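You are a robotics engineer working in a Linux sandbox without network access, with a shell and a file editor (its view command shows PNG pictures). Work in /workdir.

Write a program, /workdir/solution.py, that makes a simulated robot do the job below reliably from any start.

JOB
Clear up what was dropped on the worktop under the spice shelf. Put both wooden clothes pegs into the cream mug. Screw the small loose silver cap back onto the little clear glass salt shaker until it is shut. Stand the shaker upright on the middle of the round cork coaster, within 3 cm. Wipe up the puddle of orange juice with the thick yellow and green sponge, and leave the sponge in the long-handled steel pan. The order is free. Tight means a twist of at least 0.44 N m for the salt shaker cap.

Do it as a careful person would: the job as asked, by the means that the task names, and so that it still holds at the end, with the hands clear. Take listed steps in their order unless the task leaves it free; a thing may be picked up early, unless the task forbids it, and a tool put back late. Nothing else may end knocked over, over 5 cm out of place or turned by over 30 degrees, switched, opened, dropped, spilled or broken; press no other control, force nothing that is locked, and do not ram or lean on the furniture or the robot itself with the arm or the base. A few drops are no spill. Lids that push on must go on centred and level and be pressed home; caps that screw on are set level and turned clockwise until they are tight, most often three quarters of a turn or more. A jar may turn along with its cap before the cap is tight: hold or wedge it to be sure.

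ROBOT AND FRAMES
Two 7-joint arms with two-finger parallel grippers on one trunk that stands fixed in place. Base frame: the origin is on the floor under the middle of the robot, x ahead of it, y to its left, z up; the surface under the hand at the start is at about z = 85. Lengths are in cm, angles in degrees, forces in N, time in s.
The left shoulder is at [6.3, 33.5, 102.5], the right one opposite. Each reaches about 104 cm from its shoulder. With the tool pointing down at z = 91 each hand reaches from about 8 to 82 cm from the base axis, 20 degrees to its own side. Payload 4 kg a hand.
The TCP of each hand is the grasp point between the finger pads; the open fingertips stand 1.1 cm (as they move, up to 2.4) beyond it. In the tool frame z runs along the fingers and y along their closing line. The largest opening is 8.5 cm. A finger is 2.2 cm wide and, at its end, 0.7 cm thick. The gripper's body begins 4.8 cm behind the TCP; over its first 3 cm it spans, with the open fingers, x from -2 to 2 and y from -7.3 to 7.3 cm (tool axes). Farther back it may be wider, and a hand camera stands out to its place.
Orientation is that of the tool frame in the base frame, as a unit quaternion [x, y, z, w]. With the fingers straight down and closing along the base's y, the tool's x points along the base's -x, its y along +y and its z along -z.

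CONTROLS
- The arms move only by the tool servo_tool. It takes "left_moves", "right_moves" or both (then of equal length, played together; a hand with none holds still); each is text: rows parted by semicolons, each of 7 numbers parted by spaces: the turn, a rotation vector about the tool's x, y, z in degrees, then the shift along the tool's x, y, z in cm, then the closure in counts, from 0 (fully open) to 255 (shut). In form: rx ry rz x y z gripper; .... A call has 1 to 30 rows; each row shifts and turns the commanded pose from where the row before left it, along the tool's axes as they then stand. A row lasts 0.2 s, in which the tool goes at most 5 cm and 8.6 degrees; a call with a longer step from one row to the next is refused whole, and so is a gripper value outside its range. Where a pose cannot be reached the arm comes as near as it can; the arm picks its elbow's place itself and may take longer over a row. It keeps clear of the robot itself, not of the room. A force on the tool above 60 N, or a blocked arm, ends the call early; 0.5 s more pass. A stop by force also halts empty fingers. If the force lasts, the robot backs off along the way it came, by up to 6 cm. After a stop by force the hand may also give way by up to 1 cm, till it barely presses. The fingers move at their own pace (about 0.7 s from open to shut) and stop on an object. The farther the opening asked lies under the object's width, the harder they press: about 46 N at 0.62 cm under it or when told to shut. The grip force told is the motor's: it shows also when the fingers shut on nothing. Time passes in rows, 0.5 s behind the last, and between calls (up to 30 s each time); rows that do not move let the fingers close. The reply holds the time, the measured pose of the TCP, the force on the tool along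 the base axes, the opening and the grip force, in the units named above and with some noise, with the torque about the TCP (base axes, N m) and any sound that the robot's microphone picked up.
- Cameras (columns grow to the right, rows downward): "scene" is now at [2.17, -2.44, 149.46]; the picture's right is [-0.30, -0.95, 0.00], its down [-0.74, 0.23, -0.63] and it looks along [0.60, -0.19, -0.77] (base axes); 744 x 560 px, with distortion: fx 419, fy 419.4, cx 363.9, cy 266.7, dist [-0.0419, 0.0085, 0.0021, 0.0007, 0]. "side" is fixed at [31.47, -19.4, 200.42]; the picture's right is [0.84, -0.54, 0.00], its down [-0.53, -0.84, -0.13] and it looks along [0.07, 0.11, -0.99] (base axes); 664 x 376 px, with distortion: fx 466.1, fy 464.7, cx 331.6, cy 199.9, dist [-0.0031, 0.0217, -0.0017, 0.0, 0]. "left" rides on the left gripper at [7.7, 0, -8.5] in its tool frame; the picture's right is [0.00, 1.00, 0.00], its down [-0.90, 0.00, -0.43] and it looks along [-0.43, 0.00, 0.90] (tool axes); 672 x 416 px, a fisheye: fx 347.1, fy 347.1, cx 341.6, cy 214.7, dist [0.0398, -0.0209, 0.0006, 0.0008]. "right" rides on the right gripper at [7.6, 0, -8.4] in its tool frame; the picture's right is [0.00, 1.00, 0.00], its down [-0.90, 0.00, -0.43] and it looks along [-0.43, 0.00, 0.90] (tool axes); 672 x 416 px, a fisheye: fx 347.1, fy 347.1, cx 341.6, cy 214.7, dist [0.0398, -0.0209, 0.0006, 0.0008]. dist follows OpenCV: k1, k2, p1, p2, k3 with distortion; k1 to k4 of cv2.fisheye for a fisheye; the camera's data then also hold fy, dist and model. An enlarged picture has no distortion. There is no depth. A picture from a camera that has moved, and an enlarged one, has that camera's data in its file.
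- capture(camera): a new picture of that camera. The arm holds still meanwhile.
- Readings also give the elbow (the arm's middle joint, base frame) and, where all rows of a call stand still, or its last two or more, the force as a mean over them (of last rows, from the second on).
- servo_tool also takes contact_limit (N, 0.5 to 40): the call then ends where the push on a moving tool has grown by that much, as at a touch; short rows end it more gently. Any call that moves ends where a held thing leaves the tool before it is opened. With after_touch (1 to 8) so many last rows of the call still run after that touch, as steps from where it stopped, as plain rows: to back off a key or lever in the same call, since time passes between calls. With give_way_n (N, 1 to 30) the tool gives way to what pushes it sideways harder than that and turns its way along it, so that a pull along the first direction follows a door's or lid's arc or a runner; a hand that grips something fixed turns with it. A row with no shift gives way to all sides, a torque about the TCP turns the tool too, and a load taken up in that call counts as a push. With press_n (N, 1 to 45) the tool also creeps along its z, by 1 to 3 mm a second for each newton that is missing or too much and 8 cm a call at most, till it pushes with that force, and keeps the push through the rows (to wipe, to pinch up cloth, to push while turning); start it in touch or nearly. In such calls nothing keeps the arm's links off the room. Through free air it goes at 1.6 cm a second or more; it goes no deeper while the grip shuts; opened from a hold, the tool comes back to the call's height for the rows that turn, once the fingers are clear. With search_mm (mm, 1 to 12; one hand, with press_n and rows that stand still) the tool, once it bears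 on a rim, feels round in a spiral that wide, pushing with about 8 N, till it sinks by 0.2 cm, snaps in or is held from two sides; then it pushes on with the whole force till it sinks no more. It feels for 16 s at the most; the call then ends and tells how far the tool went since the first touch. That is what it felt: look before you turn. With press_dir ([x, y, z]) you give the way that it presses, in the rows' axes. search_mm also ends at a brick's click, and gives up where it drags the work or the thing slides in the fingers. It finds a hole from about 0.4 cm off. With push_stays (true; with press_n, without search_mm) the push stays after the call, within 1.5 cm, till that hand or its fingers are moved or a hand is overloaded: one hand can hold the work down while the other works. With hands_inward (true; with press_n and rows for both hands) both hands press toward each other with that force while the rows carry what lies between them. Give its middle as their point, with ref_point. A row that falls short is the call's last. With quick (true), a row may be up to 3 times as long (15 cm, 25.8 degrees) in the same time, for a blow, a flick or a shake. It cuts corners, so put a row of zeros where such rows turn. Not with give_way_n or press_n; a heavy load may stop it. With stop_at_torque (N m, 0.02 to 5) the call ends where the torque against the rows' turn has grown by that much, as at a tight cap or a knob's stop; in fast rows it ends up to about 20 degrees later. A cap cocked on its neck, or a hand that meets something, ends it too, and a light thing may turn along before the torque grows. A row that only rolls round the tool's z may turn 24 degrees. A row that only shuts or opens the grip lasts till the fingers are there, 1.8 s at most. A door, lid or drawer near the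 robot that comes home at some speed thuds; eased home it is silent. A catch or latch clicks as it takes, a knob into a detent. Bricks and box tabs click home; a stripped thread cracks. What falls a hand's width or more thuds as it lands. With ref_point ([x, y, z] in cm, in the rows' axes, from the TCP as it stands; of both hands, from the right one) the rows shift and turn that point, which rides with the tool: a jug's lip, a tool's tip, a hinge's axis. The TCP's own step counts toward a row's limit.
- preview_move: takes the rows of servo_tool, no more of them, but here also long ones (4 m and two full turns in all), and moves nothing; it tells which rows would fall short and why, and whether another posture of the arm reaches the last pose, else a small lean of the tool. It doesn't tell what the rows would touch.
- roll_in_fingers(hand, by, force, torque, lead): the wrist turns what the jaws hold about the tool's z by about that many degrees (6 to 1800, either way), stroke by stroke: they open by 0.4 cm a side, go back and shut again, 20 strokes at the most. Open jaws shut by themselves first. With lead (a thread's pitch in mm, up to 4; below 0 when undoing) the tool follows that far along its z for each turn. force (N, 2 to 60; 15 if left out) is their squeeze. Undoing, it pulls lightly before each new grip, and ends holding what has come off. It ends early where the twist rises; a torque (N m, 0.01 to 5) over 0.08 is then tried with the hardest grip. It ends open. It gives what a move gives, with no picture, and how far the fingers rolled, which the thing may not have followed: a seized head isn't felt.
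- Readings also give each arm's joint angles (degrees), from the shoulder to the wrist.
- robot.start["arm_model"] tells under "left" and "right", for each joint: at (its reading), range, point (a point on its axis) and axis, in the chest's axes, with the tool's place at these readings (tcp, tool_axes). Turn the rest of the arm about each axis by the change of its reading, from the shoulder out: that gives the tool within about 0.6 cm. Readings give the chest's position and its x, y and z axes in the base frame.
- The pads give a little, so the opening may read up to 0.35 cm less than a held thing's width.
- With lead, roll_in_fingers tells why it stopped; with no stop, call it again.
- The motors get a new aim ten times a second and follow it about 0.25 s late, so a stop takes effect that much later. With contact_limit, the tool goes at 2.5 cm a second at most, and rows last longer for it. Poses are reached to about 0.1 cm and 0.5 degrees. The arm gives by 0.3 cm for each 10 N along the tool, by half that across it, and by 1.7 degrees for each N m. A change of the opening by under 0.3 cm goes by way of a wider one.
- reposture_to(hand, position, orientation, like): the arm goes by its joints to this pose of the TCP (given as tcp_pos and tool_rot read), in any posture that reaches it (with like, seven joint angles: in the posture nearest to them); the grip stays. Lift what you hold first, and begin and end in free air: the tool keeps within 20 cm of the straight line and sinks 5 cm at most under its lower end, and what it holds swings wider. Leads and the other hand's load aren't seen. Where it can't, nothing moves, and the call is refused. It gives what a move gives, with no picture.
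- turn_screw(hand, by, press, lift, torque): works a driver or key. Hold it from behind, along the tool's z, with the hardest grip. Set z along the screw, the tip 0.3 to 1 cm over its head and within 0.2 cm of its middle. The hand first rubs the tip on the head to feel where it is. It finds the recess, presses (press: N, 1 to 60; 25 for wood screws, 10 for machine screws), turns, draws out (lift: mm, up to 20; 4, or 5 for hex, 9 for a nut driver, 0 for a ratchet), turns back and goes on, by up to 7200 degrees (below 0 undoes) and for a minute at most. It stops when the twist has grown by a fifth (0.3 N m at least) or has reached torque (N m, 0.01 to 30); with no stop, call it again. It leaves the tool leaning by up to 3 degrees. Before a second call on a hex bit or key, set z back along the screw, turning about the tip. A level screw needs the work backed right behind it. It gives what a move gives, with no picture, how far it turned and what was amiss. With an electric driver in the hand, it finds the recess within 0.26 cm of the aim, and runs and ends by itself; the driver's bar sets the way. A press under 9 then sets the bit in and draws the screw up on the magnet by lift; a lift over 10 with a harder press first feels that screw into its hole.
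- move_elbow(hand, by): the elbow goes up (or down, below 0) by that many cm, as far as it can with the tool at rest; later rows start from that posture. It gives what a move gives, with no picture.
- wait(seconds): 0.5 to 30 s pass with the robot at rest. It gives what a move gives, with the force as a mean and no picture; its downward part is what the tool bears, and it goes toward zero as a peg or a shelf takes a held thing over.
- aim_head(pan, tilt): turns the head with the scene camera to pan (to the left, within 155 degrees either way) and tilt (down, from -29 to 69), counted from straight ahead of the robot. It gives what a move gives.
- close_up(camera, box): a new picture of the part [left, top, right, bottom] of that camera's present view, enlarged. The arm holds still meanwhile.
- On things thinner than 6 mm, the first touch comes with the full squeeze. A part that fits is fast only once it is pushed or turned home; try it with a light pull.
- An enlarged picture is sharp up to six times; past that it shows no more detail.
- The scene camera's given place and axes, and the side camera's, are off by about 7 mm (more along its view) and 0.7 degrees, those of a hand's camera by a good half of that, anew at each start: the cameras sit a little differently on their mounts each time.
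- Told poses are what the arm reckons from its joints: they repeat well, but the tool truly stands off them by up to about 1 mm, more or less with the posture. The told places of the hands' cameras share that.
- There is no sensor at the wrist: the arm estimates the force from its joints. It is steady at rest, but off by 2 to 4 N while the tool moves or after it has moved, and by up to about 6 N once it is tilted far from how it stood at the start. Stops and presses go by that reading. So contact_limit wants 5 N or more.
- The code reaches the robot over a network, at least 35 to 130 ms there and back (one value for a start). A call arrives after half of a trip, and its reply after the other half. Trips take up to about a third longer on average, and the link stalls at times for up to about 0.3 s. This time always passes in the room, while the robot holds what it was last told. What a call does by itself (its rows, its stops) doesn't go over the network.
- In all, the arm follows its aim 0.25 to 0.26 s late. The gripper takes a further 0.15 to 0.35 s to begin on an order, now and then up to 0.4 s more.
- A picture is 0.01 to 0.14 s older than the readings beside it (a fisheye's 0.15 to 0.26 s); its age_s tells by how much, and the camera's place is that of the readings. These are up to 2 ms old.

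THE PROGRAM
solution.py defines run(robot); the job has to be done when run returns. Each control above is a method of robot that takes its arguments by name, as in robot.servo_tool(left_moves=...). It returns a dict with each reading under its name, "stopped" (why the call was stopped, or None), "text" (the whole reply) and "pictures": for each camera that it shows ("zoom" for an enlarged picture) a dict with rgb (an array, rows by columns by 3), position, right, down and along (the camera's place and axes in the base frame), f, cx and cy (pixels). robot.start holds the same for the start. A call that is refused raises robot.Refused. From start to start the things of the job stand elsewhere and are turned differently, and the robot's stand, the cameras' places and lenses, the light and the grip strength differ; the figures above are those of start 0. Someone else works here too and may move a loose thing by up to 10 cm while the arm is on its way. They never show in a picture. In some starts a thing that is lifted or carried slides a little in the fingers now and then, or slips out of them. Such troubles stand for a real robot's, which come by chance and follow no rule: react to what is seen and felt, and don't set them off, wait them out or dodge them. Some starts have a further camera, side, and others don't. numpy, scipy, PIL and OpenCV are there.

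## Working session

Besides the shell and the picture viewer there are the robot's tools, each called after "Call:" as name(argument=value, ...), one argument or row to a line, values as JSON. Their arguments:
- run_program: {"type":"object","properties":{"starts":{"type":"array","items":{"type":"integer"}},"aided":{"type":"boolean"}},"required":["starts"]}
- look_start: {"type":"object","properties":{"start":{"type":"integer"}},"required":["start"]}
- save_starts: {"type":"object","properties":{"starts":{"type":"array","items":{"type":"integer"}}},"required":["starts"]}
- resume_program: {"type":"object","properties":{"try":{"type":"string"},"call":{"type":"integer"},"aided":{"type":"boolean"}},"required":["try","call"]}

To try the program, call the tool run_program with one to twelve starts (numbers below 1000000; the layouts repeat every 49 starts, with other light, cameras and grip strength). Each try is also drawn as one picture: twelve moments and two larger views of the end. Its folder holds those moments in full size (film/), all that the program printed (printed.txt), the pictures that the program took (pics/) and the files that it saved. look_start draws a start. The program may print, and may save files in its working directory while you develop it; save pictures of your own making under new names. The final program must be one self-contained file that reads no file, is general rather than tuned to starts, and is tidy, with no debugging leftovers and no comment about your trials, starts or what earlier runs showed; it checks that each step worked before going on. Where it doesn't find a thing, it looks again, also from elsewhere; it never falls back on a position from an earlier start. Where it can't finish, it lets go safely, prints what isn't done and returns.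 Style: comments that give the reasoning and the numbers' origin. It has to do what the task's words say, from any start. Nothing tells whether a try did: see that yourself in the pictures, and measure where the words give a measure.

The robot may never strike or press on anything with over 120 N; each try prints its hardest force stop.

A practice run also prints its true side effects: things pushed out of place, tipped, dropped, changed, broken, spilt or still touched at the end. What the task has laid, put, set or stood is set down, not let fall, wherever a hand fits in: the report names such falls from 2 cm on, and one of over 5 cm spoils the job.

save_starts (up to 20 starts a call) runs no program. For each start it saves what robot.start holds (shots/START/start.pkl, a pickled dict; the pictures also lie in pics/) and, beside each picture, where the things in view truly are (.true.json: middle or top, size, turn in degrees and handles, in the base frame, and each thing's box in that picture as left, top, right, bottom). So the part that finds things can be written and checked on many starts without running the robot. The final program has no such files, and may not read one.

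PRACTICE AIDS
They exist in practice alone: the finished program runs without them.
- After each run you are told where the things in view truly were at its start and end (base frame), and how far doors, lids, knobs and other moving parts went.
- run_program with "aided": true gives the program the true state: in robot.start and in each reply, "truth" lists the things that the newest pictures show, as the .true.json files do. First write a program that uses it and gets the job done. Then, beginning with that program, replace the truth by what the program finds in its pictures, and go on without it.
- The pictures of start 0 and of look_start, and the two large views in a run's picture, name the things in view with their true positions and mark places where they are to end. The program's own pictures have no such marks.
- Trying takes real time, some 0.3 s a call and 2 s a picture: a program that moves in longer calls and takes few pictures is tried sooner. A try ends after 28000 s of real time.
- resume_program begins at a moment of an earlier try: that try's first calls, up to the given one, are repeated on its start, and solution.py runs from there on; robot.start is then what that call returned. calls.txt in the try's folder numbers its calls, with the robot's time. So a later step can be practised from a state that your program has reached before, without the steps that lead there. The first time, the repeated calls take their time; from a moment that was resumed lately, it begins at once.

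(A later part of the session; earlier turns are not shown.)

```bash
cd /workdir; cat src/80_hands.py
```

```text
# ---------------------------------------------------------------------------
# Picking up and setting down
# ---------------------------------------------------------------------------

class NoWay(Trouble):
    """No safe move was found; another step may make room."""


@dataclass
class Hold:
    """A thing as it stands, and the pose in which a hand takes it."""
    solid: Solid
    pose: np.ndarray
    width: float

    def __post_init__(self):
        # Closing fingers turn a long thing into line with them.
        self.solid = replace(self.solid, yaw=self.solid.yaw + wrap(self.pose[5] - self.solid.yaw, 180))
        if lying(self.solid):  # it is noted as it should stand, with the hand turned along
            xy, bottom = self.solid.xy, self.solid.bottom
            turn = rotation((90 + LYING_DIP) * np.r_[heading(self.solid.yaw - 90), 0])
            position = np.r_[xy, bottom + 4.0] + turn @ (self.pose[:3] - np.r_[xy, bottom + LYING_HEIGHT])
            self.solid, self.pose = SHUT.at(xy, bottom), pose_of(position, turn @ axes_of(self.pose))

    @property
    def load(self):
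        spheres = self.solid.filling()
        return np.c_[(spheres[:, :3] - self.pose[:3]) @ axes_of(self.pose), spheres[:, 3]]

    def level(self, xy, bottom, turns):
        """The poses that hold the thing as it stood, but at a new place and turned."""
        turn = rotation(np.outer(turns, UP))[:, :2, :2]
        return np.c_[xy + turn @ (self.pose[:2] - self.solid.xy), np.full(len(turn), self.pose[2] + bottom - self.solid.bottom),
                     turn @ self.pose[3:5], self.pose[5] + turns]


@dataclass
class Grip:
    """A way of taking a thing; the numbers are openings in cm."""
    poses: callable  # gives the (pose, hover, cost) rows to choose from
    approach: tuple  # on the way in: the usual one, then one for tight places
    asked: float
    held: tuple      # the readings between which the thing is in the hand
    release: float


TURNS = np.arange(0.0, 360, 15)
GUARD = 9        # N; a push that ends a careful move.  The reading's own error is up to 6.
LIFT = 2.5       # loads are carried no higher than they need be: this clears the mats with some sag
CAP_GRIP = 2.55  # the TCP's height over the cap's lower edge, with the fingertips just short of that edge


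def options(rows):
    """Columns of arrays from rows of values."""
    return [np.array(column, float) for column in zip(*rows)]


def peg_grips(peg):
    """A peg taken by its end, with the fingers leaning along it, can be lowered
    upright into the mug, where the hand doesn't fit.  The nose gives a firmer hold
    than the thin, springy tails."""
    for end, lean, inward, camera, steep in itertools.product((0, 180), (45, 30, 15, 0), (0, 1.3, 2.6), (0, 180), (0, 1)):
        towards = peg.yaw + end
        # The pad's lowest corner comes just over the worktop, so far from the end that the pad covers it.
        corner = [1.1 if camera else -1.1, 0, tip_reach(1.3)]
        spot = np.r_[peg.xy - (3.7 - 0.02 * lean - inward) * heading(towards), peg.bottom + 0.15]
        pose = placed(make_pose(peg.xy, 0, towards + camera, lean, towards), corner, spot)
        hover = shifted(backed(pose, 2.0 if steep else 6.0), z=6.0 if steep else 1.5)
        yield pose, hover, (45 - lean) / 45 + inward / 2 + 0.5 * steep + camera / 180 + 3 * (end == 0)


def skew_grips(peg):
    """By its middle and askew, for a peg that lies where the hand can't get into line with it."""
    for end, skew, lean, camera in itertools.product((0, 180), range(-60, 61, 15), (0, 15, 30, 45, 60), (0, 180)):
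        towards = peg.yaw + end + skew
        corner = [1.1 if camera else -1.1, 0, tip_reach(1.3)]
        spot = np.r_[peg.xy - (1.1 - lean / 60) * heading(towards), peg.bottom + 0.15]
        pose = placed(make_pose(peg.xy, 0, towards + camera, lean, towards), corner, spot)
        yield pose, shifted(backed(pose, 3.0), z=2.5), (skew / 30) ** 2 + lean / 60 + camera / 180


def sponge_grips(sponge):
    """Across its width, with the pads' lowest corner 1.3 cm over its underside,
    so that they stay off the worktop in wiping."""
    for end, lean, camera in itertools.product((0, 180), (0, 15, 28, 37, 45), (0, 180)):
        towards = sponge.yaw + end
        corner = [1.1 if camera else -1.1, 0, tip_reach(3.9)]
        spot = np.r_[sponge.xy - (1.1 - lean / 45) * heading(towards), sponge.bottom + 1.3 - lean / 150]
        pose = placed(make_pose(sponge.xy, 0, towards + camera, lean, towards), corner, spot)
        yield pose, shifted(backed(pose, 4.0), z=3.0 + (sponge.bottom > TABLE) * 3), lean / 45 + camera / 180 * (lean > 0)


def cap_grips(cap):
    """From straight above, since the wrist is to turn the cap about its own axis."""
    for yaw in TURNS:
        pose = make_pose(cap.xy, cap.bottom + CAP_GRIP, yaw)
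        yield pose, shifted(pose, z=6.5), 0.0


def shaker_grips(shaker):
    """By the body, with the middle of the pads just under its centre of mass, 3.6 cm from the foot.
    If it lies, the fingers lean towards the foot by about half of the quarter turn that rights it."""
    if lying(shaker):
        towards, spot = shaker.yaw + 180, np.r_[shaker.xy - 0.4 * heading(shaker.yaw), shaker.bottom + LYING_HEIGHT + 0.4]
        for lean, camera in itertools.product((12, 20, 30, 45, 60), (0, 180)):
            pose = placed(make_pose(shaker.xy, 0, towards + camera, lean, towards), [0, 0, 0.8], spot)
            yield pose, shifted(backed(pose, 4.0), z=3.5), abs(lean - 45) / 15
        return
    for yaw, lean in itertools.product(TURNS, (0, 20, 40, 60)):
        pose = placed(make_pose(shaker.xy, 0, yaw, lean), [0, 0, 0.8], np.r_[shaker.xy, shaker.bottom + 3.6])
        yield pose, shifted(backed(pose, 7.0), z=2.0), abs(lean - 30) / 15


# A peg reads 1.3, or 0.85 where its tails are pinched.  The sponge is only squashed to 3.9,
# at which it pushes back with 6 N.  The shaker, 3.9 wide, gets about 20 N: it tapers upwards,
# so the full squeeze would drive it out of the fingers.  The pads give by up to 0.35.
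GRIPS = {"peg": Grip(peg_grips, (3.2, 2.3), 0.0, (0.5, 1.7), 2.5),
         "cap": Grip(cap_grips, (5.4, 4.7), 0.0, (3.2, 3.9), 5.0),
         "shaker": Grip(shaker_grips, (6.6, 5.4), 3.4, (3.3, 4.5), 5.6),
         "sponge": Grip(sponge_grips, (8.2, 7.2), 3.9, (3.5, 4.5), 7.2)}
SKEW_GRIP = replace(GRIPS["peg"], poses=skew_grips, approach=(7.5, 5.6))


class Hands:
    """Takes and sets down things, with a look before and a check after."""

    def __init__(self, motion, eyes):
        self.motion, self.eyes = motion, eyes
        self.holds = {}

    def approach(self, plan, replan, target):
        """Goes to a plan's first pose, looks, and plans anew, until the hand waits
        at the right place: the target may be moved while the arm is on its way."""
        hand = plan.hand
        for _ in range(5):
            self.carry(hand, plan.route)
            if self.eyes.check(hand, target) and hand in self.holds:
                raise Trouble(f"the {target} has been moved, and a full hand hides too much to follow it")
            plan = replan(plan)
            if plan is None:
                raise Trouble(f"the {hand} hand finds no way to the {target} any more")
            if steps_between(self.motion.pose(hand), plan.poses[0], 1.5, 15) < 1:
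                self.carry(hand, plan.poses[0])
                return plan
        raise Trouble(f"the {hand} hand does not settle at the {target}")

    def holding(self, hand):
        hold = self.holds[hand]
        low, high = GRIPS[kind_of(hold.solid.name)].held
        return low < self.motion.opening(hand) < high and self.motion.reading[hand + "_gripper_force"] > 1.5

    def carry(self, hand, waypoints, speed=3.0, **limits):
        """A move that must get to its end, with the load still in the hand."""
        stopped = self.motion.follow(hand, waypoints, speed, **limits)
        self.keep_hold(hand)
        if stopped:
            raise Trouble(f"the {hand} hand was stopped: {stopped}")

    def keep_hold(self, hand):
        """The shaker tapers, so the opening also tells when it has slid by 1.5 cm or more."""
        if hand not in self.holds:
            return
        hold = self.holds[hand]
        if not self.holding(hand):
            self.note_loss(hand)
            raise Trouble(f"the {self.forget(hand).solid.name} is not in the {hand} hand")
        if hold.solid.name == "shaker" and self.motion.opening(hand) < hold.width - 0.2:
            self.lower(hand)
            raise Trouble(f"the shaker has slid in the {hand} hand, and needs a new grip")

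    def note_loss(self, hand):
        """The next survey looks for the load first under the hand."""
        solid = self.holds[hand].solid
        self.eyes.missing[solid.name] = solid.at(self.motion.pose(hand)[:2], TABLE)

    def forget(self, hand):
        self.motion.load[hand] = NO_LOAD
        return self.holds.pop(hand)

    def feel_to(self, hand, pose, slack, limit=GUARD):
        """Goes slowly to a pose; a touch may end the move so much before it."""
        stopped = self.motion.follow(hand, pose, 0.5, contact_limit=limit)
        self.keep_hold(hand)
        if np.linalg.norm(self.motion.pose(hand)[:3] - pose[:3]) > slack:
            raise Trouble(f"the {hand} hand met something on its way in: {stopped}")

    def bear_down(self, hand, pose):
        """Sinks until the hand touches, at most 0.6 cm below a pose.  Returns the reading
        that means a push of 7 N, for it is off by a few newtons, as shows in the air."""
        push = float(np.clip(7 + self.motion.reading[hand + "_contact_force"][2], 3, 13))
        self.motion.follow(hand, shifted(pose, z=-0.6), 0.5, contact_limit=6)
        return push

    def rub(self, hand, waypoints, push, speed):
        """Goes along the worktop with a steady push."""
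        waypoints = np.array(waypoints)
        waypoints[:, 2] = self.motion.pose(hand)[2]
        self.carry(hand, waypoints, speed, press_n=push)

    # -- picking up --------------------------------------------------------

    def plan_pick(self, name, grip, onward, hands, earlier=None):
        """The plan for the grip that is best together with what is to follow.
        onward(plan, hold) gives the cost of the rest, which is infinite if it can't be done."""
        solid = self.eyes.thing(name)
        poses, hovers, base_costs = options(grip.poses(solid))
        touching, best = (name,) + FLAT, (np.inf, None)
        for opening in grip.approach:
            legs = [Leg(hovers, opening), Leg(poses, opening, touching=touching),
                    *(Leg(shifted(poses, z=z), grip.held[1], None, touching, (name,)) for z in (0, LIFT))]
            for hand in hands:
                costs = base_costs.copy()
                for _ in range(16):
                    plan = self.motion.plan(hand, legs, costs, earlier=earlier)
                    if plan is None or plan.cost + 2 > best[0]:
                        break
                    total = plan.cost + onward(plan, Hold(solid, plan.poses[1], grip.held[1]))
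                    if total < best[0]:
                        best = total, plan
                    costs[np.abs(poses - poses[plan.option]).max(1) < 0.01] = np.inf
                    if earlier and best[1]:
                        break
            if best[1]:
                break
        return best[1]

    def pick(self, name, onward, hands=HANDS, grip=None):
        """Returns the hand that has taken the thing."""
        grip = grip or GRIPS[kind_of(name)]
        plan = self.plan_pick(name, grip, onward, hands)
        if plan is None:
            raise NoWay(f"no hand has a way to take the {name}")
        hand = plan.hand
        self.motion.set_fingers(hand, plan.opening)
        plan = self.approach(plan, partial(self.plan_pick, name, grip, onward, [hand]), name)
        if abs(self.motion.opening(hand) - plan.opening) > 0.3:
            self.motion.set_fingers(hand, plan.opening)
        self.feel_to(hand, plan.poses[1], 0.5)
        width = self.motion.set_fingers(hand, grip.asked)
        self.holds[hand] = Hold(self.eyes.things[name], self.motion.pose(hand), width)
        self.keep_hold(hand)
        del self.eyes.things[name]
        self.motion.load[hand] = self.holds[hand].load
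        self.carry(hand, plan.poses[-1], 1.0)
        return hand

    # -- setting down ------------------------------------------------------

    def plan_drop(self, hand, hold, ways, touching, after=None, earlier=None):
        """A plan over (pose, hover, retreat, cost) options of where to let go."""
        poses, hovers, retreats, costs = ways
        taken, release = (hold.solid.name,), GRIPS[kind_of(hold.solid.name)].release
        legs = [Leg(hovers, hold.width, hold.load, ("worktop",), taken), Leg(poses, hold.width, hold.load, touching, taken),
                Leg(poses, release, None, touching, taken), Leg(retreats, release, None, touching, taken)]
        return self.motion.plan(hand, legs, costs, after, earlier)

    def onward(self, ways, touching):
        """For pick(): the cost of setting the thing down afterwards."""
        def cost(plan, hold):
            rest = self.plan_drop(plan.hand, hold, ways(hold), touching, after=plan)
            return rest.cost if rest else np.inf
        return cost

    def drop(self, hand, ways, touching, target, slack):
        """Sets the load down by the best of ways(hold), in or on a target that is
        looked at on the way and again before the fingers open."""
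        hold = self.holds[hand]

        def replan(earlier=None):
            return self.plan_drop(hand, hold, ways(hold), touching, earlier=earlier)

        plan = replan()
        if plan is None:
            raise NoWay(f"there is no way to set the {hold.solid.name} down")
        plan = self.approach(plan, replan, target)
        self.feel_to(hand, plan.poses[1], slack)
        if target and self.eyes.has_left(target, hand):
            self.carry(hand, plan.poses[0], 2.0)
            raise Trouble(f"the {target} has been moved")
        self.let_go(hand)
        self.carry(hand, plan.poses[-1], 2.0)
        return plan

    def let_go(self, hand):
        self.motion.set_fingers(hand, GRIPS[kind_of(self.forget(hand).solid.name)].release)

    def lower(self, hand):
        """Sets the load down on whatever is under it."""
        self.motion.follow(hand, shifted(self.motion.pose(hand), z=-25.0), 0.5, contact_limit=6)
        self.note_loss(hand)
        self.let_go(hand)

    @staticmethod
    def standing(xy, bottom, hold):
        """Ways to stand a thing at a place, as it stood before and turned as little as may be."""
        poses = hold.level(xy, bottom, TURNS)
        return poses, shifted(poses, z=LIFT), shifted(backed(poses, 6.0), z=2.0), np.abs(wrap(TURNS)) / 180

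    def stand(self, hand, xy, bottom):
        """A thing that has slid in the fingers touches down early, but stands all the same."""
        hold = self.holds[hand]
        plan = self.drop(hand, partial(self.standing, xy, bottom), FLAT, None, LIFT)
        solid, yaw = hold.solid, hold.solid.yaw + plan.poses[1][5] - hold.pose[5]
        self.eyes.things[solid.name] = replace(solid, yaw=yaw).at(xy, bottom)

    def move(self, name, xy, grip=None):
        """Takes a thing to another place on the worktop."""
        hand = self.pick(name, self.onward(partial(self.standing, xy, TABLE), FLAT), grip=grip)
        self.stand(hand, xy, TABLE)
        self.eyes.trust[name] = 0.2
        self.eyes.park(hand)

    def put_back(self, hand):
        """Sets the load down where it was, or on the nearest free place that the hand gets to."""
        solid = self.holds[hand].solid
        places = [(solid.xy, solid.bottom)] + [(xy, TABLE) for xy in self.eyes.free_places(solid)]
        for xy, bottom in places:
            try:
                return self.stand(hand, xy, bottom)
            except NoWay:
                continue
        self.lower(hand)

    def back_off(self, hand):
        """An empty hand lets go of what it steadies and draws back from among the things."""
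        if self.motion.reading[hand + "_gripper_force"] > 1.5:
            self.motion.set_fingers(hand, self.motion.opening(hand) + 2.4)
        pose = self.motion.pose(hand)
        if pose[2] < TABLE + 11:
            self.motion.follow(hand, shifted(backed(pose, 5.0), z=1.0), 0.5, contact_limit=GUARD)
```

```bash
cd /workdir/tmp; export OMP_NUM_THREADS=1; grep -n '"shaker"\|"cap"\|^SHUT\|^LYING' ../src/60_things.py ../src/65_glass.py | head; cat > t41.py <<'E'
from lib import *
import sys
def load(d,limit=900):
    f=open(d+'/log.pkl','rb'); L=[]
    while len(L)<limit:
        try: L.append(pickle.load(f))
        except EOFError: break
    return L
for d in sorted(glob.glob('/workdir/runs/0[2-4]*')):
    if not os.path.exists(d+'/log.pkl'): continue
    try: L=load(d)
    except Exception as e: continue
    R={}; out=''; T=None; first=True; est=None
    for e in L:
        R={**R,**e['reply']}
        for t in e['reply'].get('truth',[]):
            if t['name']=='salt shaker': T=np.array(t['centre'][:2])
        st=e['stack']; a=e['args']
        if e['name']!='servo_tool': continue
        h='left' if 'left_moves' in a else 'right'
        z=R[h+'_tcp_pos'][2]
        if 'seat_cap' in st:
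            if 'push_cap' in st: out+=' p%d:%.2f'%(a['press_n'],z)+('(%.0f)'%np.hypot(*R[h+'_contact_force'][:2]) if a['press_n']>5 else '')
            elif a.get('press_n')==5:
                est=e['state']['things']['shaker']['xy'] if e['state'] else None
                out+=' | err %s lip %.2f'%(None if T is None or est is None else (T-est).round(2),z)
            elif a.get('press_n'): out+=' W%.2f'%z
            first=True
        elif 'turn_cap' in st and 'stop_at_torque' in a and first:
            out+=' T%.2f'%z; first=False
    if out: print(os.path.basename(d),out)
E
python3 t41.py
```

```text
../src/60_things.py:18:    shape("pan", 7.2, radius=7.3, wall=0.7), shape("cap", 1.3, radius=1.8),
../src/60_things.py:19:    shape("peg", 1.0, (3.6, 0.68)), shape("shaker", 7.8, radius=2.1))}
../src/60_things.py:21:RIMS = {"mug": (9.45, 3.7, 0.18), "pan": (7.0, 6.95, 0.15), "cap": (1.3, 1.58, 0.07)}
../src/60_things.py:131:        if kind == "cap":  # it mirrors the ceiling, which makes it brighter than all but the palest veins
../src/65_glass.py:15:SHUT = shape("shaker", 8.2, radius=2.1)        # with its cap screwed home
../src/65_glass.py:16:LYING = shape("shaker", 4.2, (2.0, 0.0), 2.1)  # fallen over; the yaw points from foot to neck
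../src/65_glass.py:18:LYING_HEIGHT, LYING_DIP = 1.94, 2.0
../src/65_glass.py:22:    return solid.name == "shaker" and solid.half[0] > 0
029_start0  | err [0.07 0.02] lip 95.33 W94.99 p12:94.91(1) p18:94.60(2) p3:94.61 T94.63
029_start3  | err [ 0.05 -0.03] lip 95.33 W95.01 p12:94.93(4) p18:94.84(5) p24:94.62(6) p3:94.63 T94.49
030_start0  | err [0.2  0.28] lip 95.22 W95.19 W94.80 p12:94.50(0) p3:94.51 T94.50
030_start1  | err [ 0.08 -0.  ] lip 95.30 W94.85 p12:94.58(3) p3:94.59 T94.53
030_start2  | err [0.13 0.23] lip 95.28 W94.69 p12:94.56(2) p3:94.57 T94.38
030_start4  | err [-0.   0.1] lip 95.35 W94.96 p12:94.67(6) p3:94.69 T94.65
030_start5  | err [-0.09 -0.04] lip 95.29 W94.83 p12:94.55(1) p3:94.56 T94.30
030_start6  | err [0.04 0.12] lip 95.22 W94.66 p12:94.44(3) p3:94.45 T94.40
031_start10  | err [0.15 0.03] lip 95.31 W94.94 p12:94.84(3) p18:94.56(3) p3:94.57 T94.45
031_start11  | err [-0.04 -0.03] lip 95.31 W94.85 p12:94.61(4) p3:94.62 T94.59
031_start12  | err [0.05 0.04] lip 95.32 W95.01 p12:94.95(3) p18:94.84(4) p24:94.54(6) p3:94.59 T94.64
031_start15  | err [0.05 0.16] lip 95.30 W94.93 p12:94.86(0) p18:94.55(2) p3:94.56 T94.35
031_start25  | err [-0.05  0.06] lip 95.09 W94.58 p12:94.52(1) p3:94.28 T94.00
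031_start27  | err [0.03 0.06] lip 95.38 W94.99 p12:94.94(3) p18:94.68(3) p3:94.67 T94.61
031_start29  | err [-0.03  0.04] lip 95.33 W94.87 p12:94.63(4) p3:94.64 T94.61
031_start7  | err [-0.02  0.02] lip 95.40 W94.97 p12:94.72(3) p3:94.72 T94.78
031_start8  | err [0.08 0.14] lip 95.38 W94.99 p12:94.93(0) p18:94.60(1) p3:94.61 T94.63
031_start9  | err [-0.07 -0.03] lip 95.44 W95.00 p12:94.75(1) p3:94.76 T94.76
035_start10  | err [ 0.1  -0.01] lip 95.08 W94.20 p12:93.97(5) p3:93.98 T93.95
035_start11  | err [-0.02 -0.03] lip 95.26 W94.91 p12:94.84(2) p18:94.58(3) p3:94.60 T94.54
035_start13  | err [-0.03 -0.04] lip 95.36 W94.93 p12:94.66(3) p3:94.67 T94.65
035_start14  | err [0.13 0.14] lip 95.34 W94.97 p12:94.92(2) p18:94.88(2) p24:94.63(3) p3:94.64 T94.59
035_start15  | err [0.1 0. ] lip 95.37 W94.95 p12:94.90(1) p18:94.62(1) p3:94.64 T94.41
035_start16  | err [ 0.07 -0.01] lip 95.26 W94.83 p12:94.76(3) p18:94.56(3) p3:94.58 T94.52
035_start17  | err [0.05 0.02] lip 95.29 W94.96 p12:94.90(0) p18:94.58(3) p3:94.59 T94.57
035_start18  | err [-0.06 -0.05] lip 95.30 W94.83 p12:94.58(3) p3:94.58 T94.53
035_start19  | err [0.04 0.07] lip 95.39 W94.92 p12:94.87(3) p18:94.66(4) p3:94.67 T94.62
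035_start25  | err [-0.02  0.17] lip 95.38 W94.98 p12:94.91(4) p18:94.63(2) p3:94.64 T94.65
035_start26  | err [ 0.1  -0.07] lip 95.14 W94.17 p12:94.12(5) p3:93.88 T93.70
035_start27  | err [ 0.05 -0.  ] lip 95.30 W94.84 p12:94.58(2) p3:94.59 T94.56
047_start20  | err [ 0.04 -0.06] lip 95.21 W94.74 p12:94.46(2) p3:94.47 T94.43
047_start21  | err [ 0.   -0.02] lip 95.27 W94.96 p12:94.85(4) p18:94.59(5) p3:94.61 T94.64
047_start22  | err [-0.09 -0.08] lip 95.36 W95.03 p12:94.98(3) p18:94.91(3) p24:94.63(4) p3:94.71 T94.68
047_start23  | err [0.01 0.02] lip 95.36 W94.89 p12:94.63(2) p3:94.64 T94.55
047_start24  | err [ 0.12 -0.05] lip 95.21 W94.83 p12:94.76(2) p18:94.52(1) p3:94.55 T94.58
047_start28  | err [-0.06 -0.01] lip 95.32 W95.34 W95.03 p12:94.98(4) p18:94.91(5) p24:94.59(5) p3:94.62 T94.57
047_start3  | err [ 0.1  -0.12] lip 95.27 W94.76 p12:94.69(1) p3:94.49 T94.43
047_start58  | err [-0.01  0.06] lip 95.40 W95.05 p12:95.01(3) p18:94.95(5) p24:94.66(6) p3:94.68 T94.67
047_start61  | err [-0.07  0.02] lip 95.27 W94.86 p12:94.78(3) p18:94.52(3) p3:94.53 T94.50
047_start63  | err [0.22 0.23] lip 95.10 W94.77 p12:94.75(2) p18:94.74(3) p24:94.72(3) p3:94.75 W94.75 p12:94.75(4) p18:94.72(6) p24:94.64(6) p3:94.66
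047_start64  | err [ 0.1  -0.04] lip 95.32 W94.82 p12:94.56(3) p3:94.57 T94.33
047_start75  | err [0.12 0.05] lip 95.09 W94.62 p12:94.57(2) p3:94.55 T94.53
```

```bash
cd /workdir; cat src/50_motion.py; cat dev/spy.py dev/resume.py; ls dev
```

```text
# ---------------------------------------------------------------------------
# Planning and carrying out moves
# ---------------------------------------------------------------------------

class Trouble(Exception):
    """A step did not go as planned; the job looks again and retries it."""


NO_LOAD = np.zeros((0, 4))
PAD_SPHERES = 16  # the first spheres of hand_spheres() are the finger pads
FLAT = ("worktop", "pad", "coaster")


@dataclass
class Leg:
    """A straight move, with one end pose for each option that is weighed."""
    poses: np.ndarray
    opening: float
    load: np.ndarray = None  # spheres of what the hand holds, in the tool's frame
    touching: tuple = ()     # solids that the pads and the load may meet
    ignoring: tuple = ()     # solids that will be elsewhere by then
    margin: float = 0.25
    other: np.ndarray = None  # spheres of the other arm, if it will have moved by then
    lenient: bool = False     # whether part of the allowances for doubt is given up


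@dataclass
class Plan:
    hand: str
    option: int
    route: np.ndarray   # waypoints up to the first leg's end
    poses: np.ndarray   # each leg's end
    joints: np.ndarray  # the posture after the last leg
    opening: float      # of the fingers on the route
    cost: float


class Motion:
    """Plays moves through in a model of the arm before the robot makes them,
    since servo_tool does not keep the arm off the room."""

    TRAVEL_MARGIN = 1.0  # least clearance on the way; the lagging arm cuts corners
    COMFORT = 2.5        # more clearance than the margin plus this is worth nothing
    LEAST_SLACK = 8      # nearer to a joint's limit the arm swings its elbow in its own way

    def __init__(self, robot):
        self.robot = robot
        self.reading = dict(robot.start)
        self.arms = {hand: Arm(robot.start["arm_model"][hand], robot.start["chest position"],
                               robot.start["chest axes"]) for hand in HANDS}
        self.counts = {hand: counts_for(self.opening(hand)) for hand in HANDS}
        self.load = {hand: NO_LOAD for hand in HANDS}
        self.solids = lambda: []
        self.random = np.random.default_rng(0)

    # -- readings ----------------------------------------------------------

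    def call(self, control, **arguments):
        try:
            reply = getattr(self.robot, control)(**arguments)
        except self.robot.Refused as refusal:
            raise Trouble(f"{control} was refused: {refusal}") from None
        self.reading.update(reply)
        return reply

    def joints(self, hand):
        return np.array(self.reading[hand + "_joint angles"], float)

    def opening(self, hand):
        return self.reading[hand + "_opening"]

    def tool(self, hand):
        return (np.array(self.reading[hand + "_tcp_pos"], float),
                Rotation.from_quat(self.reading[hand + "_tool_rot"]).as_matrix())

    def pose(self, hand):
        return self.unwound(hand, pose_of(*self.tool(hand)), self.joints(hand)[6])

    def unwound(self, hand, poses, last_joint=0.0):
        """The last joint reads about the yaw less the arm's own heading, which
        tells how many whole turns belong in the yaw."""
        arm, poses = self.arms[hand], np.array(poses, float)
        wrist = poses[..., :3] - 31 * axes_of(poses)[..., 2] - arm.shoulder
        expected = np.degrees(np.arctan2(wrist[..., 1], wrist[..., 0])) + arm.axes[0, 2] * last_joint
        poses[..., 5] = expected + wrap(poses[..., 5] - expected)
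        return poses

    def body(self, hand, joints=None, opening=None):
        """The spheres (x, y, z, radius) of an arm with its load, by default as it stands."""
        spheres = np.vstack([hand_spheres(opening or self.opening(hand)), self.load[hand]])
        centres, radii = self.arms[hand].spheres((self.joints(hand) if joints is None else joints)[None], spheres)
        return np.c_[centres[0], radii]

    # -- planning ----------------------------------------------------------

    def gaps(self, hand, centres, radii, leg):
        """The least gap to each solid and to the other arm, for each set of
        spheres: pads, rest of the hand, load, links."""
        centres, radii = centres.astype(np.float32), radii.astype(np.float32)
        first_load, first_link = len(hand_spheres(0)), len(self.shape(leg))
        radii[first_link:] += Arm.ELBOW_DOUBT[:len(radii) - first_link] * (0.7 if leg.lenient else 1)
        meant_to_touch = np.zeros(len(radii), bool)
        meant_to_touch[:PAD_SPHERES] = meant_to_touch[first_load:first_link] = True
        solids, lowest = self.solids(), (centres[..., 2] - radii).min(0)
        gaps = np.full((len(solids) + 1, len(centres)), 9.0, np.float32)
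        for gap, solid in zip(gaps, solids):
            near = lowest < solid.top + 4
            if solid.name in leg.touching:
                near &= ~meant_to_touch
            if near.any() and solid.name not in leg.ignoring:
                # The height of the worktop and of its mats is known far better than any other face.
                gap[:] = (solid.distance(centres[:, near]) - radii[near]).min(1) * (3 if solid.name in FLAT else 1)
                gap += leg.lenient * (3.0 if solid.name == "trunk" else 0.2)  # the robot avoids its trunk by itself
        other = (self.body(other_hand(hand)) if leg.other is None else leg.other).astype(np.float32)
        other, big = other[other[:, 3] > 0.8], radii > 0.8
        if len(other):
            squares = ((centres[:, big] ** 2).sum(-1)[..., None] + (other[:, :3] ** 2).sum(1)
                       - 2 * centres[:, big] @ other[:, :3].T)
            # The thick links are modelled more roughly than the fingers, and get more room.
            gaps[-1] = ((np.sqrt(np.maximum(squares, 0)) - 1.1 * other[:, 3]).min(2) - 1.1 * radii[big]).min(1) - 0.2
        return gaps

    def clearance(self, hand, centres, radii, leg):
        return self.gaps(hand, centres, radii, leg).min(0)

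    @staticmethod
    def shape(leg):
        return np.vstack([hand_spheres(leg.opening), NO_LOAD if leg.load is None else leg.load])

    def crowding(self, spare):
        """The cost of a clearance beyond the margin; none at all rules a move out."""
        return np.where(spare < 0, np.inf, 4 * np.maximum(0, 1 - spare / self.COMFORT) ** 2)

    def hand_costs(self, hand, legs):
        """A quick first weighing of the options, by the hand alone and its reach."""
        cost = 0
        for leg in legs:
            spheres, axes = self.shape(leg), axes_of(leg.poses)
            centres = leg.poses[:, None, :3] + spheres[:, :3] @ axes.transpose(0, 2, 1)
            spare = self.clearance(hand, centres, spheres[:, 3], leg) - leg.margin
            # Upper arm and forearm together span 73.5 cm, folded up 24.
            span = np.linalg.norm(leg.poses[:, :3] - 31 * axes[..., 2] - self.arms[hand].shoulder, axis=1)
            cost = np.maximum(cost, self.crowding(spare) + np.where((span > 72.5) | (span < 26), np.inf, 0))
        return cost

    def play(self, hand, joints, start, leg, fine):
        """Follows a leg from the start poses: the postures at its end, the least
        gap to each solid, and the least room that the joints had."""
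        arm, spheres = self.arms[hand], self.shape(leg)
        count = int(np.ceil(steps_between(start, leg.poses, 1.0 if fine else 3.0, 7.0).max()))
        poses = start + np.linspace(0, 1, max(count, 1) + 1)[1:, None, None] * (leg.poses - start)
        trail = [joints]
        for pose, tool in zip(poses, axes_of(poses)):
            trail.append(arm.follow(trail[-1], tool, pose[:, :3]))
        trail = np.array(trail)
        gaps = self.gaps(hand, *arm.spheres(trail[1:].reshape(-1, 7), spheres), leg)
        # A start close to a limit is no fault as long as the move leads away from it.
        slack = arm.slack(trail[1:]) + np.maximum(3 * leg.lenient, self.LEAST_SLACK + 1 - arm.slack(joints))
        # Near a singular posture the joints whirl, and the model no longer holds.
        whirl = np.abs(np.diff(trail, axis=0)).max(2) > 25
        lost = np.linalg.norm(arm.forward(trail[-1])[3] - leg.poses[:, :3], axis=1) > 0.3
        return trail[-1], gaps.reshape(len(gaps), len(poses), -1).min(1), np.where(whirl | lost, -1, slack).min(0)

    def routes(self, hand, start, goal, scatter):
        """Pairs of waypoints between two poses: up, across and down at several
        heights, with and without drawing back from under the shelf; or random."""
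        def lifted(pose, height, back):
            inward = self.arms[hand].shoulder[:2] - pose[:2]
            inward *= back * np.clip(np.linalg.norm(inward) - 35, 0, 16) / np.linalg.norm(inward)
            return shifted(pose, *inward, max(0, height - pose[2]))

        if not scatter:
            return [(lifted(start, height, first), lifted(goal, height, second))
                    for height in (0, 100, 108) for first in (0, 1) for second in (0, 1)]
        pairs = []
        for _ in range(24):
            ends = [lifted(pose, self.random.uniform(92, 114), self.random.uniform(0, 1)) for pose in (start, goal)]
            for end in ends:
                end += self.random.normal(0, 1, 6) * [4, 6, 0, 15, 15, 20] * self.random.integers(2)
            pairs.append(tuple(ends))
        return pairs

    def plan(self, hand, legs, costs=0.0, after=None, earlier=None):
        """The best of the options, or None.  The first leg is reached by a route from where the
        arm stands, or from the end of the plan that it comes after.  An earlier plan's option is
        kept as long as it can be done, and work that has begun is not given up for a hair's breadth."""
        costs = costs - 20.0 * (np.arange(len(legs[0].poses)) == (earlier.option if earlier else -1))
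        plan = self.search(hand, legs, costs, after)
        if plan is None and (earlier or any(map(len, self.load.values()))):
            plan = self.search(hand, [replace(leg, lenient=True) for leg in legs], costs, after)
        return plan

    def search(self, hand, legs, costs, after):
        """Tries the most promising options first, and on plain routes before random ones."""
        start, joints = (self.pose(hand), self.joints(hand)) if after is None else (after.poses[-1], after.joints)
        turns = self.unwound(hand, legs[0].poses) - legs[0].poses
        legs = [replace(leg, poses=leg.poses + turns) for leg in legs]
        legs[0] = replace(legs[0], margin=max(legs[0].margin, self.TRAVEL_MARGIN))
        first_guess = costs + self.hand_costs(hand, legs) + steps_between(start, legs[0].poses, 60, 150)
        order = [i for i in np.argsort(first_guess) if np.isfinite(first_guess[i])]
        batches = [(order[i:i + 10], False) for i in range(0, min(len(order), 40), 10)]
        batches += [(order[i:20:4], True) for i in range(min(len(order), 4))]
        for options, scatter in batches:
            tries = [(i, pair) for i in options for pair in self.routes(hand, start, legs[0].poses[i], scatter)]
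            plan = self.best_of(hand, start, joints, legs, costs, tries)
            if plan:
                return plan
        return None

    def best_of(self, hand, start, joints, legs, costs, tries):
        options, vias = np.array([i for i, _ in tries]), np.array([pair for _, pair in tries])
        stages = [replace(legs[0], poses=vias[:, 0]), replace(legs[0], poses=vias[:, 1])]
        stages += [replace(leg, poses=leg.poses[options]) for leg in legs]
        # The arm may begin closer to a solid than the margin; it must then not come closer still.
        at_start = self.gaps(hand, *self.arms[hand].spheres(joints[None], self.shape(legs[0])), legs[0])
        alive, cost = np.arange(len(tries)), costs[options]
        poses, joints = np.tile(start, (len(tries), 1)), np.tile(joints, (len(tries), 1))
        for k, stage in enumerate(stages):
            stage = replace(stage, poses=stage.poses[alive])
            joints, gaps, slack = self.play(hand, joints, poses, stage, fine=k > 2)
            spare = (gaps - (np.minimum(stage.margin, at_start - 0.1) if k < 2 else stage.margin)).min(0)
            cost = (cost + 0.5 * self.crowding(spare) + steps_between(poses, stage.poses, 60, 150)
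                    + np.where(slack < self.LEAST_SLACK, np.inf, np.maximum(0, 1 - slack / 30) ** 2))
            keep = np.isfinite(cost)
            if not keep.any():
                return None
            alive, cost, joints, poses = alive[keep], cost[keep], joints[keep], stage.poses[keep]
        best = np.argmin(cost)
        ends = np.array([stage.poses[alive[best]] for stage in stages])
        return Plan(hand, options[alive[best]], ends[:3], ends[2:], joints[best], legs[0].opening, cost[best])

    # -- moving ------------------------------------------------------------

    def follow(self, hand, waypoints, speed=3.5, **limits):
        """Goes straight from waypoint to waypoint, at so many cm a row, with a row
        of rest at each.  Returns why the robot stopped early, if it did."""
        poses = [self.pose(hand)]
        for goal in np.atleast_2d(waypoints):
            start, count = poses[-1], int(np.ceil(steps_between(poses[-1], goal, speed, 7.0)))
            while count:
                line = np.linspace(start, goal, count + 1)
                axes = axes_of(line)
                if np.linalg.norm(rotation_vector(axes[:-1].transpose(0, 2, 1) @ axes[1:]), axis=1).max() < 7.5:
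                    poses += list(line[1:]) + [goal]
                    break
                count += 1
        return self.trace(hand, poses[1:], **limits)

    def trace(self, hand, poses, **limits):
        """One row for each pose.  A press is always straight down."""
        for first in range(0, len(poses), 30):
            part = np.array(poses[first:first + 30])
            position, axes = self.tool(hand)
            if "press_n" in limits:
                limits["press_dir"] = (-UP @ axes).tolist()
            rows = []
            for next_position, next_axes in zip(part[:, :3], axes_of(part)):
                rows.append(np.r_[rotation_vector(axes.T @ next_axes), (next_position - position) @ axes])
                position, axes = next_position, next_axes
            stopped = self.servo(hand, rows, **limits)
            if stopped:
                return stopped
            miss = 0 if "press_n" in limits else steps_between(self.pose(hand), part[-1], 0.8, 2.5)
            # An arm that began under load springs back by up to a centimetre, which one more row makes up.
            if miss > 2.5 or (miss > 1 and (len(poses) == 1 or self.trace(hand, part[-1:], **limits))):
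                return "the arm fell short"
        return None

    def servo(self, hand, rows, **limits):
        text = "; ".join(" ".join(f"{value:.4f}" for value in row) + f" {self.counts[hand]}" for row in rows)
        return self.call("servo_tool", **{hand + "_moves": text}, **limits)["stopped"]

    def go(self, hand, waypoints, speed=3.5, **limits):
        stopped = self.follow(hand, waypoints, speed, **limits)
        if stopped:
            raise Trouble(f"the {hand} hand was stopped: {stopped}")

    def set_fingers(self, hand, opening):
        self.counts[hand] = counts_for(opening)
        self.servo(hand, [np.zeros(6)])
        return self.opening(hand)

    def travel(self, hand, poses, costs=0.0):
        """Goes to the best of some poses in free air.  False if none can be reached."""
        plan = self.plan(hand, [Leg(np.atleast_2d(poses), self.opening(hand), self.load[hand])], costs)
        if plan:
            self.go(hand, plan.route)
        return plan is not None

    def straighten(self, hand):
        """Rows let the upper arm twist bit by bit, until the elbow hangs out
        sideways.  High in free air the joints can be set right on the spot:
        elbow up, and the wrist in the middle of its range."""
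        arm, pose, joints = self.arms[hand], self.pose(hand), self.joints(hand)
        if abs(joints[2]) < 25 or pose[2] < 105 or len(self.load[hand]):
            return
        pose[5] = bearing(pose[:2] - arm.shoulder[:2])
        like, leg = arm.elbow_up(pose), Leg(pose[None], self.opening(hand))
        way = np.linspace(joints, like, 30)
        if self.clearance(hand, *arm.spheres(way, self.shape(leg)), leg).min() > self.TRAVEL_MARGIN:
            self.call("reposture_to", hand=hand, position=pose[:3].tolist(), like=like.tolist(),
                      orientation=Rotation.from_matrix(axes_of(pose)).as_quat().tolist())


def other_hand(hand):
    return HANDS[1 - HANDS.index(hand)]


import pickle as _pickle, sys as _sys, copy as _copy, time as _time
_plain_run = run


class _Spy:
    def __init__(s, robot):
        s._r, s.start, s.Refused, s._f, s._n = robot, robot.start, robot.Refused, open("log.pkl", "wb"), 0
        s._put("start", {}, robot.start)

    def _put(s, name, args, reply):
        fr, stack, job = _sys._getframe(2), [], None
        while fr:
            stack.append(fr.f_code.co_name)
            if isinstance(fr.f_locals.get("self"), Job): job = fr.f_locals["self"]
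            fr = fr.f_back
        r = dict(reply)
        r["pictures"] = {k: {a: b for a, b in p.items() if a != "rgb"} for k, p in (reply.get("pictures") or {}).items()}
        st = {}
        if job is not None and hasattr(job, "hands"):
            E = job.eyes
            st = dict(things={k: dict(vars(v)) for k, v in E.things.items()}, room=(E.room.back, E.room.side), mounts=E.mounts,
                      holds={h: dict(solid=dict(vars(v.solid)), pose=v.pose, width=v.width) for h, v in job.hands.holds.items()},
                      load=job.motion.load, juice=len(E.juice), wary=E.wary)
        _pickle.dump(dict(n=s._n, name=name, args=args, reply=r, stack=stack, state=st, cpu=_time.process_time()), s._f); s._f.flush(); s._n += 1

    def __getattr__(s, name):
        def f(**args):
            try: reply = getattr(s._r, name)(**args)
            except s.Refused as e:
                s._put(name, args, dict(refused=str(e))); raise
            s._put(name, args, reply)
            return reply
        return f


def run(robot):
    np.set_printoptions(precision=2, suppress=True, linewidth=200)
    import builtins
    spy, n = _Spy(robot), [0]
    def say(*a):
        builtins.print("[%d]" % spy._n, *a)
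        n[0] += str(a[0]).startswith("Trouble")
        if n[0] >= _LIMIT: raise SystemExit
    globals()["print"] = say
    try: _plain_run(spy)
    except SystemExit: pass
_LIMIT = 7


def _resumed(robot):
    import base64, zlib
    key = np.r_[robot.start["left_joint angles"], robot.start["right_joint angles"]]
    S = min(_pickle.loads(zlib.decompress(base64.b64decode(_STATES))), key=lambda s: np.abs(key - s["key"]).max())
    st = S["state"]
    views, measure = Eyes.view_of, Room.measure
    Eyes.view_of, Room.measure = lambda *a: None, lambda v: Room(*st["room"])
    robot.start["pictures"] = dict.fromkeys(("scene",) + HANDS)
    job = Job(robot)
    Eyes.view_of, Room.measure = views, measure
    E = job.eyes
    E.mounts, E.marble, E.wary, E.surveys, E.capped = st["mounts"], S["marble"].astype(np.float32), False, 1, S["capped"]
    E.things = {k: Solid(**v) for k, v in st["things"].items()}
    E.trust = Counter(list(E.things))
    E.puddle = np.array([E.room.back - 22.3, E.room.side + 54])
    job.tight, job.pegs_in_mug = S["capped"], 2 - sum("peg" in k for k in E.things)
    for h, v in st["holds"].items():
        job.hands.holds[h] = Hold(Solid(**v["solid"]), v["pose"], v["width"])
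        job.motion.load[h] = st["load"][h]
        job.motion.counts[h] = counts_for(GRIPS[kind_of(v["solid"]["name"])].asked)
    print("resumed", S["tag"])
    return job


def _topple(job, rng, turn=None):
    M, H = job.motion, job.hands
    hand, = H.holds
    pose = M.pose(hand)
    for k in range(40):
        goal = np.r_[pose[:2] + rng.uniform(-2, 2, 2) - [k / 2, 0], pose[2] - 0.3, 0, 0, pose[5] + (rng.uniform(-60, 60) if turn is None else turn)]
        goal[3:5] = (np.linalg.norm(pose[3:5]) - 42) * heading(goal[5])
        plan = M.plan(hand, [Leg(goal[None], 3.9)])
        if plan: break
    M.go(hand, plan.route)
    job.eyes.missing["shaker"] = H.holds[hand].solid.at(goal[:2], TABLE)
    H.forget(hand); M.set_fingers(hand, 8.0)
    M.go(hand, shifted(M.pose(hand), z=8.0))
    return hand
base.py
e1.py
e2.py
e3.py
e4.py
e5.py
e6.py
e7.py
exp_shaker.py
exp_shaker2.py
exp_top.py
exp_top2.py
lab.py
resume.py
spy.py
states.py
```

```bash
cd /workdir/tmp; export OMP_NUM_THREADS=1; cat > t42.py <<'E'
from lib import *
import sys
def load(d,limit=900):
    f=open(d+'/log.pkl','rb'); L=[]
    while len(L)<limit:
        try: L.append(pickle.load(f))
        except EOFError: break
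    return L
for d in sorted(glob.glob('/workdir/runs/0[2-4]*')):
    if not os.path.exists(d+'/log.pkl'): continue
    try: L=load(d)
    except Exception as e: continue
    R={}; out=''; lip=''
    for e in L:
        R={**R,**e['reply']}
        st=e['state']
        if not st: continue
        for h,v in st['holds'].items():
            if v['solid']['name']!='cap': continue
            if e['name']=='capture' and 'take_hold_of_shaker' in e['stack']:
                for t in e['reply'].get('truth',[]):
                    if t['name']=='salt shaker cap' and not out:
                        p=np.array(R[h+'_tcp_pos']); A=Rotation.from_quat(R[h+'_tool_rot']).as_matrix()
                        out=' rel %s tilt %s size %s open %.2f/%.2f'%(((np.array(t['centre'])-p)@A).round(2),t.get('tilt'),t.get('size'),v['width'],R[h+'_opening'])
            if e['args'].get('press_n')==5 and not lip: lip=' lip %.2f'%R[h+'_tcp_pos'][2]
    if out: print(os.path.basename(d),out,lip)
E
python3 t42.py; cat ../src/20_arm.py | sed -n '1,60p'
```

```text
029_start0  rel [0.06 0.04 1.93] tilt 0 size [3.6, 3.6, 1.3] open 3.64/3.64  lip 95.33
029_start3  rel [0.1  0.01 1.83] tilt 0 size [3.6, 3.6, 1.3] open 3.64/3.64  lip 95.33
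030_start0  rel [ 0.02 -0.01  1.83] tilt 0 size [3.6, 3.6, 1.3] open 3.64/3.64  lip 95.22
030_start1  rel [ 0.11 -0.03  1.78] tilt 0 size [3.6, 3.6, 1.3] open 3.65/3.65  lip 95.30
030_start2  rel [ 0.02 -0.03  1.84] tilt 0 size [3.6, 3.6, 1.3] open 3.65/3.59  lip 95.28
030_start4  rel [ 0.05 -0.04  1.85] tilt 0 size [3.6, 3.6, 1.3] open 3.65/3.65  lip 95.35
030_start5  rel [0.13 0.05 1.82] tilt 1 size [3.6, 3.6, 1.3] open 3.60/3.60  lip 95.29
030_start6  rel [ 0.01 -0.01  1.73] tilt 0 size [3.6, 3.6, 1.3] open 3.63/3.63  lip 95.22
031_start10  rel [-0.09  0.03  1.88] tilt 0 size [3.6, 3.6, 1.3] open 3.60/3.60  lip 95.31
031_start11  rel [ 0.03 -0.04  1.88] tilt 0 size [3.6, 3.6, 1.3] open 3.64/3.64  lip 95.31
031_start12  rel [-0.06 -0.01  1.81] tilt 1 size [3.6, 3.6, 1.3] open 3.60/3.60  lip 95.32
031_start15  rel [-0.01 -0.02  1.85] tilt 0 size [3.6, 3.6, 1.3] open 3.64/3.64  lip 95.30
031_start25  rel [-0.    0.01  1.59] tilt 1 size [3.6, 3.6, 1.3] open 3.60/3.60  lip 95.09
031_start27  rel [ 0.   -0.    1.98] tilt 0 size [3.6, 3.6, 1.3] open 3.59/3.59  lip 95.38
031_start29  rel [-0.03 -0.    1.89] tilt 0 size [3.6, 3.6, 1.3] open 3.60/3.60  lip 95.33
031_start7  rel [ 0.14 -0.05  1.91] tilt 1 size [3.6, 3.6, 1.3] open 3.61/3.61  lip 95.40
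031_start8  rel [-0.02 -0.05  1.94] tilt 0 size [3.6, 3.6, 1.3] open 3.61/3.61  lip 95.38
031_start9  rel [ 0.01 -0.04  1.99] tilt 0 size [3.6, 3.6, 1.3] open 3.60/3.60  lip 95.44
035_start10  rel [-0.21 -0.04  1.23] tilt 1 size [3.6, 3.6, 1.3] open 3.60/3.60  lip 95.08
035_start11  rel [0.04 0.03 1.85] tilt 0 size [3.6, 3.6, 1.3] open 3.60/3.60  lip 95.26
035_start13  rel [0.01 0.07 1.89] tilt 0 size [3.6, 3.6, 1.3] open 3.64/3.64  lip 95.36
035_start14  rel [0.04 0.04 1.94] tilt 0 size [3.6, 3.6, 1.3] open 3.59/3.59  lip 95.34
035_start15  rel [-0.05 -0.05  1.95] tilt 0 size [3.6, 3.6, 1.3] open 3.60/3.60  lip 95.37
035_start16  rel [ 0.04 -0.    1.82] tilt 1 size [3.6, 3.6, 1.3] open 3.64/3.60  lip 95.26
035_start17  rel [0.12 0.1  1.82] tilt 0 size [3.6, 3.6, 1.3] open 3.59/3.59  lip 95.29
035_start18  rel [ 0.07 -0.04  1.79] tilt 1 size [3.6, 3.6, 1.3] open 3.58/3.58  lip 95.30
035_start19  rel [0.   0.05 1.9 ] tilt 0 size [3.6, 3.6, 1.3] open 3.63/3.63  lip 95.39
035_start25  rel [-0.13  0.03  1.95] tilt 0 size [3.6, 3.6, 1.3] open 3.64/3.64  lip 95.38
035_start26  rel [0.08 0.05 1.87] tilt 0 size [3.6, 3.6, 1.3] open 3.61/3.61  lip 95.14
035_start27  rel [-0.04  0.04  1.82] tilt 0 size [3.6, 3.6, 1.3] open 3.59/3.59  lip 95.30
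047_start20  rel [-0.04 -0.07  1.8 ] tilt 0 size [3.6, 3.6, 1.3] open 3.60/3.60  lip 95.21
047_start21  rel [-0.07  0.13  1.88] tilt 0 size [3.6, 3.6, 1.3] open 3.65/3.65  lip 95.27
047_start22  rel [-0.   -0.07  1.9 ] tilt 0 size [3.6, 3.6, 1.3] open 3.64/3.64  lip 95.36
047_start23  rel [-0.14  0.07  1.92] tilt 0 size [3.6, 3.6, 1.3] open 3.61/3.61  lip 95.36
047_start24  rel [ 0.11 -0.02  1.72] tilt 0 size [3.6, 3.6, 1.3] open 3.65/3.65  lip 95.21
047_start28  rel [-0.17 -0.02  1.89] tilt 1 size [3.6, 3.6, 1.3] open 3.60/3.60  lip 95.32
047_start3  rel [-0.    0.03  1.88] tilt 0 size [3.6, 3.6, 1.3] open 3.64/3.64  lip 95.27
047_start58  rel [-0.06  0.07  1.93] tilt 0 size [3.6, 3.6, 1.3] open 3.63/3.63  lip 95.40
047_start61  rel [0.13 0.05 1.79] tilt 0 size [3.6, 3.6, 1.3] open 3.64/3.64  lip 95.27
047_start63  rel [0.02 0.05 1.32] tilt 1 size [3.6, 3.6, 1.3] open 3.60/3.57  lip 95.10
047_start64  rel [-0.01 -0.01  1.93] tilt 0 size [3.6, 3.6, 1.3] open 3.64/3.64  lip 95.32
047_start75  rel [ 0.04 -0.02  1.52] tilt 0 size [3.6, 3.6, 1.3] open 3.59/3.59  lip 95.09


# ---------------------------------------------------------------------------
# The robot's shape and kinematics
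# ---------------------------------------------------------------------------

FULL_OPENING = 8.53  # as read with the gripper at 0 counts; it is linear down to 255


def counts_for(opening):
    return int(np.clip(round(255 * (1 - opening / FULL_OPENING)), 0, 255))


def tip_reach(opening):
    """How far the fingertips stand beyond the TCP.  The fingers swing on
    5.75 cm links, which gives the stated 1.1 cm when open and 2.4 near shut."""
    return np.sqrt(5.75 ** 2 - (3.7 - (FULL_OPENING - opening) / 2) ** 2) - 3.3


def hand_spheres(opening):
    """Spheres (x, y, z, radius; tool frame) that fill the hand: the task's
    measures of fingers, body and camera, and the wrist as pictures show it."""
    tip, pad = tip_reach(opening), opening / 2
    knuckle = pad + 2.55
    side = [(0.7, pad + 0.4, tip - back, 0.42) for back in (0.4, 1.2, 2.1, 3.0)]
    side += [(0.5, pad + 0.9, tip - 2.9, 0.65), (1.2, pad + 0.8, tip - 4.45, 0.85),
             (0.8, knuckle, tip - 5.1, 0.8), (1.2, (pad + 2.1) / 2, (tip - 12.2) / 2, 0.95)]
    spheres = [(sx * x, sy * y, z, r) for x, y, z, r in side for sx in (-1, 1) for sy in (-1, 1)]
    for sy in (-1, 1):
        spheres += [(0, sy * (knuckle + 5.4) / 2, -5.6, 1.3), (0, sy * (4.4 + pad / 3), -7.8, 1.6),
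                    (0, sy * 2.0, -8.4, 2.5), (5.4, sy * 2.4, -15.5, 2.7)]
    spheres += [(7.7, 0, -8.5, 2.1), (5.0, 0, -10.5, 1.8), (-3.7, 0, -12.0, 1.5),
                (0, 0, -11.5, 3.9), (0, 0, -15.0, 4.4), (0, 0, -19.0, 4.5),
                (0, 0, -23.0, 4.5), (0, 0, -27.0, 5.0)]
    return np.array(spheres, float)


class Arm:
    """Kinematics from robot.start["arm_model"], for many postures at once."""

    # Spheres along shoulder - elbow - wrist: (link, share of its length, radius).
    LINKS = ([(0, s, 5.6) for s in (0.15, 0.3, 0.45, 0.6, 0.75, 0.88)] + [(1, 0.0, 7.0)]
             + [(1, s, 5.3) for s in (0.2, 0.4, 0.6, 0.8)] + [(1, 1.0, 5.8)])
    # The arm picks its elbow's place itself, up to 2.5 cm from where follow() puts it.
    ELBOW_DOUBT = np.array([2.5 * (1 - share if link else share) for link, share, _ in LINKS], np.float32)

    def __init__(self, model, chest_position, chest_axes):
        chest = np.array(chest_axes, float)
        self.at = np.array(model["at"], float)
        self.range = np.array(model["range"], float)
        self.points = np.array(model["point"]) @ chest + chest_position
        self.tcp = np.array(model["tcp"]) @ chest + chest_position
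        self.tool = (np.array(model["tool_axes"]) @ chest).T
        axes = np.array(model["axis"]) @ chest
        self.axes = axes / np.linalg.norm(axes, axis=1, keepdims=True)
        self.cross = np.array([np.cross(np.eye(3), axis) for axis in self.axes])
        self.shoulder = self.points[1]

    def forward(self, joints):
        """For (n, 7) angles: joint points, joint axes, tool axes and TCP."""
```

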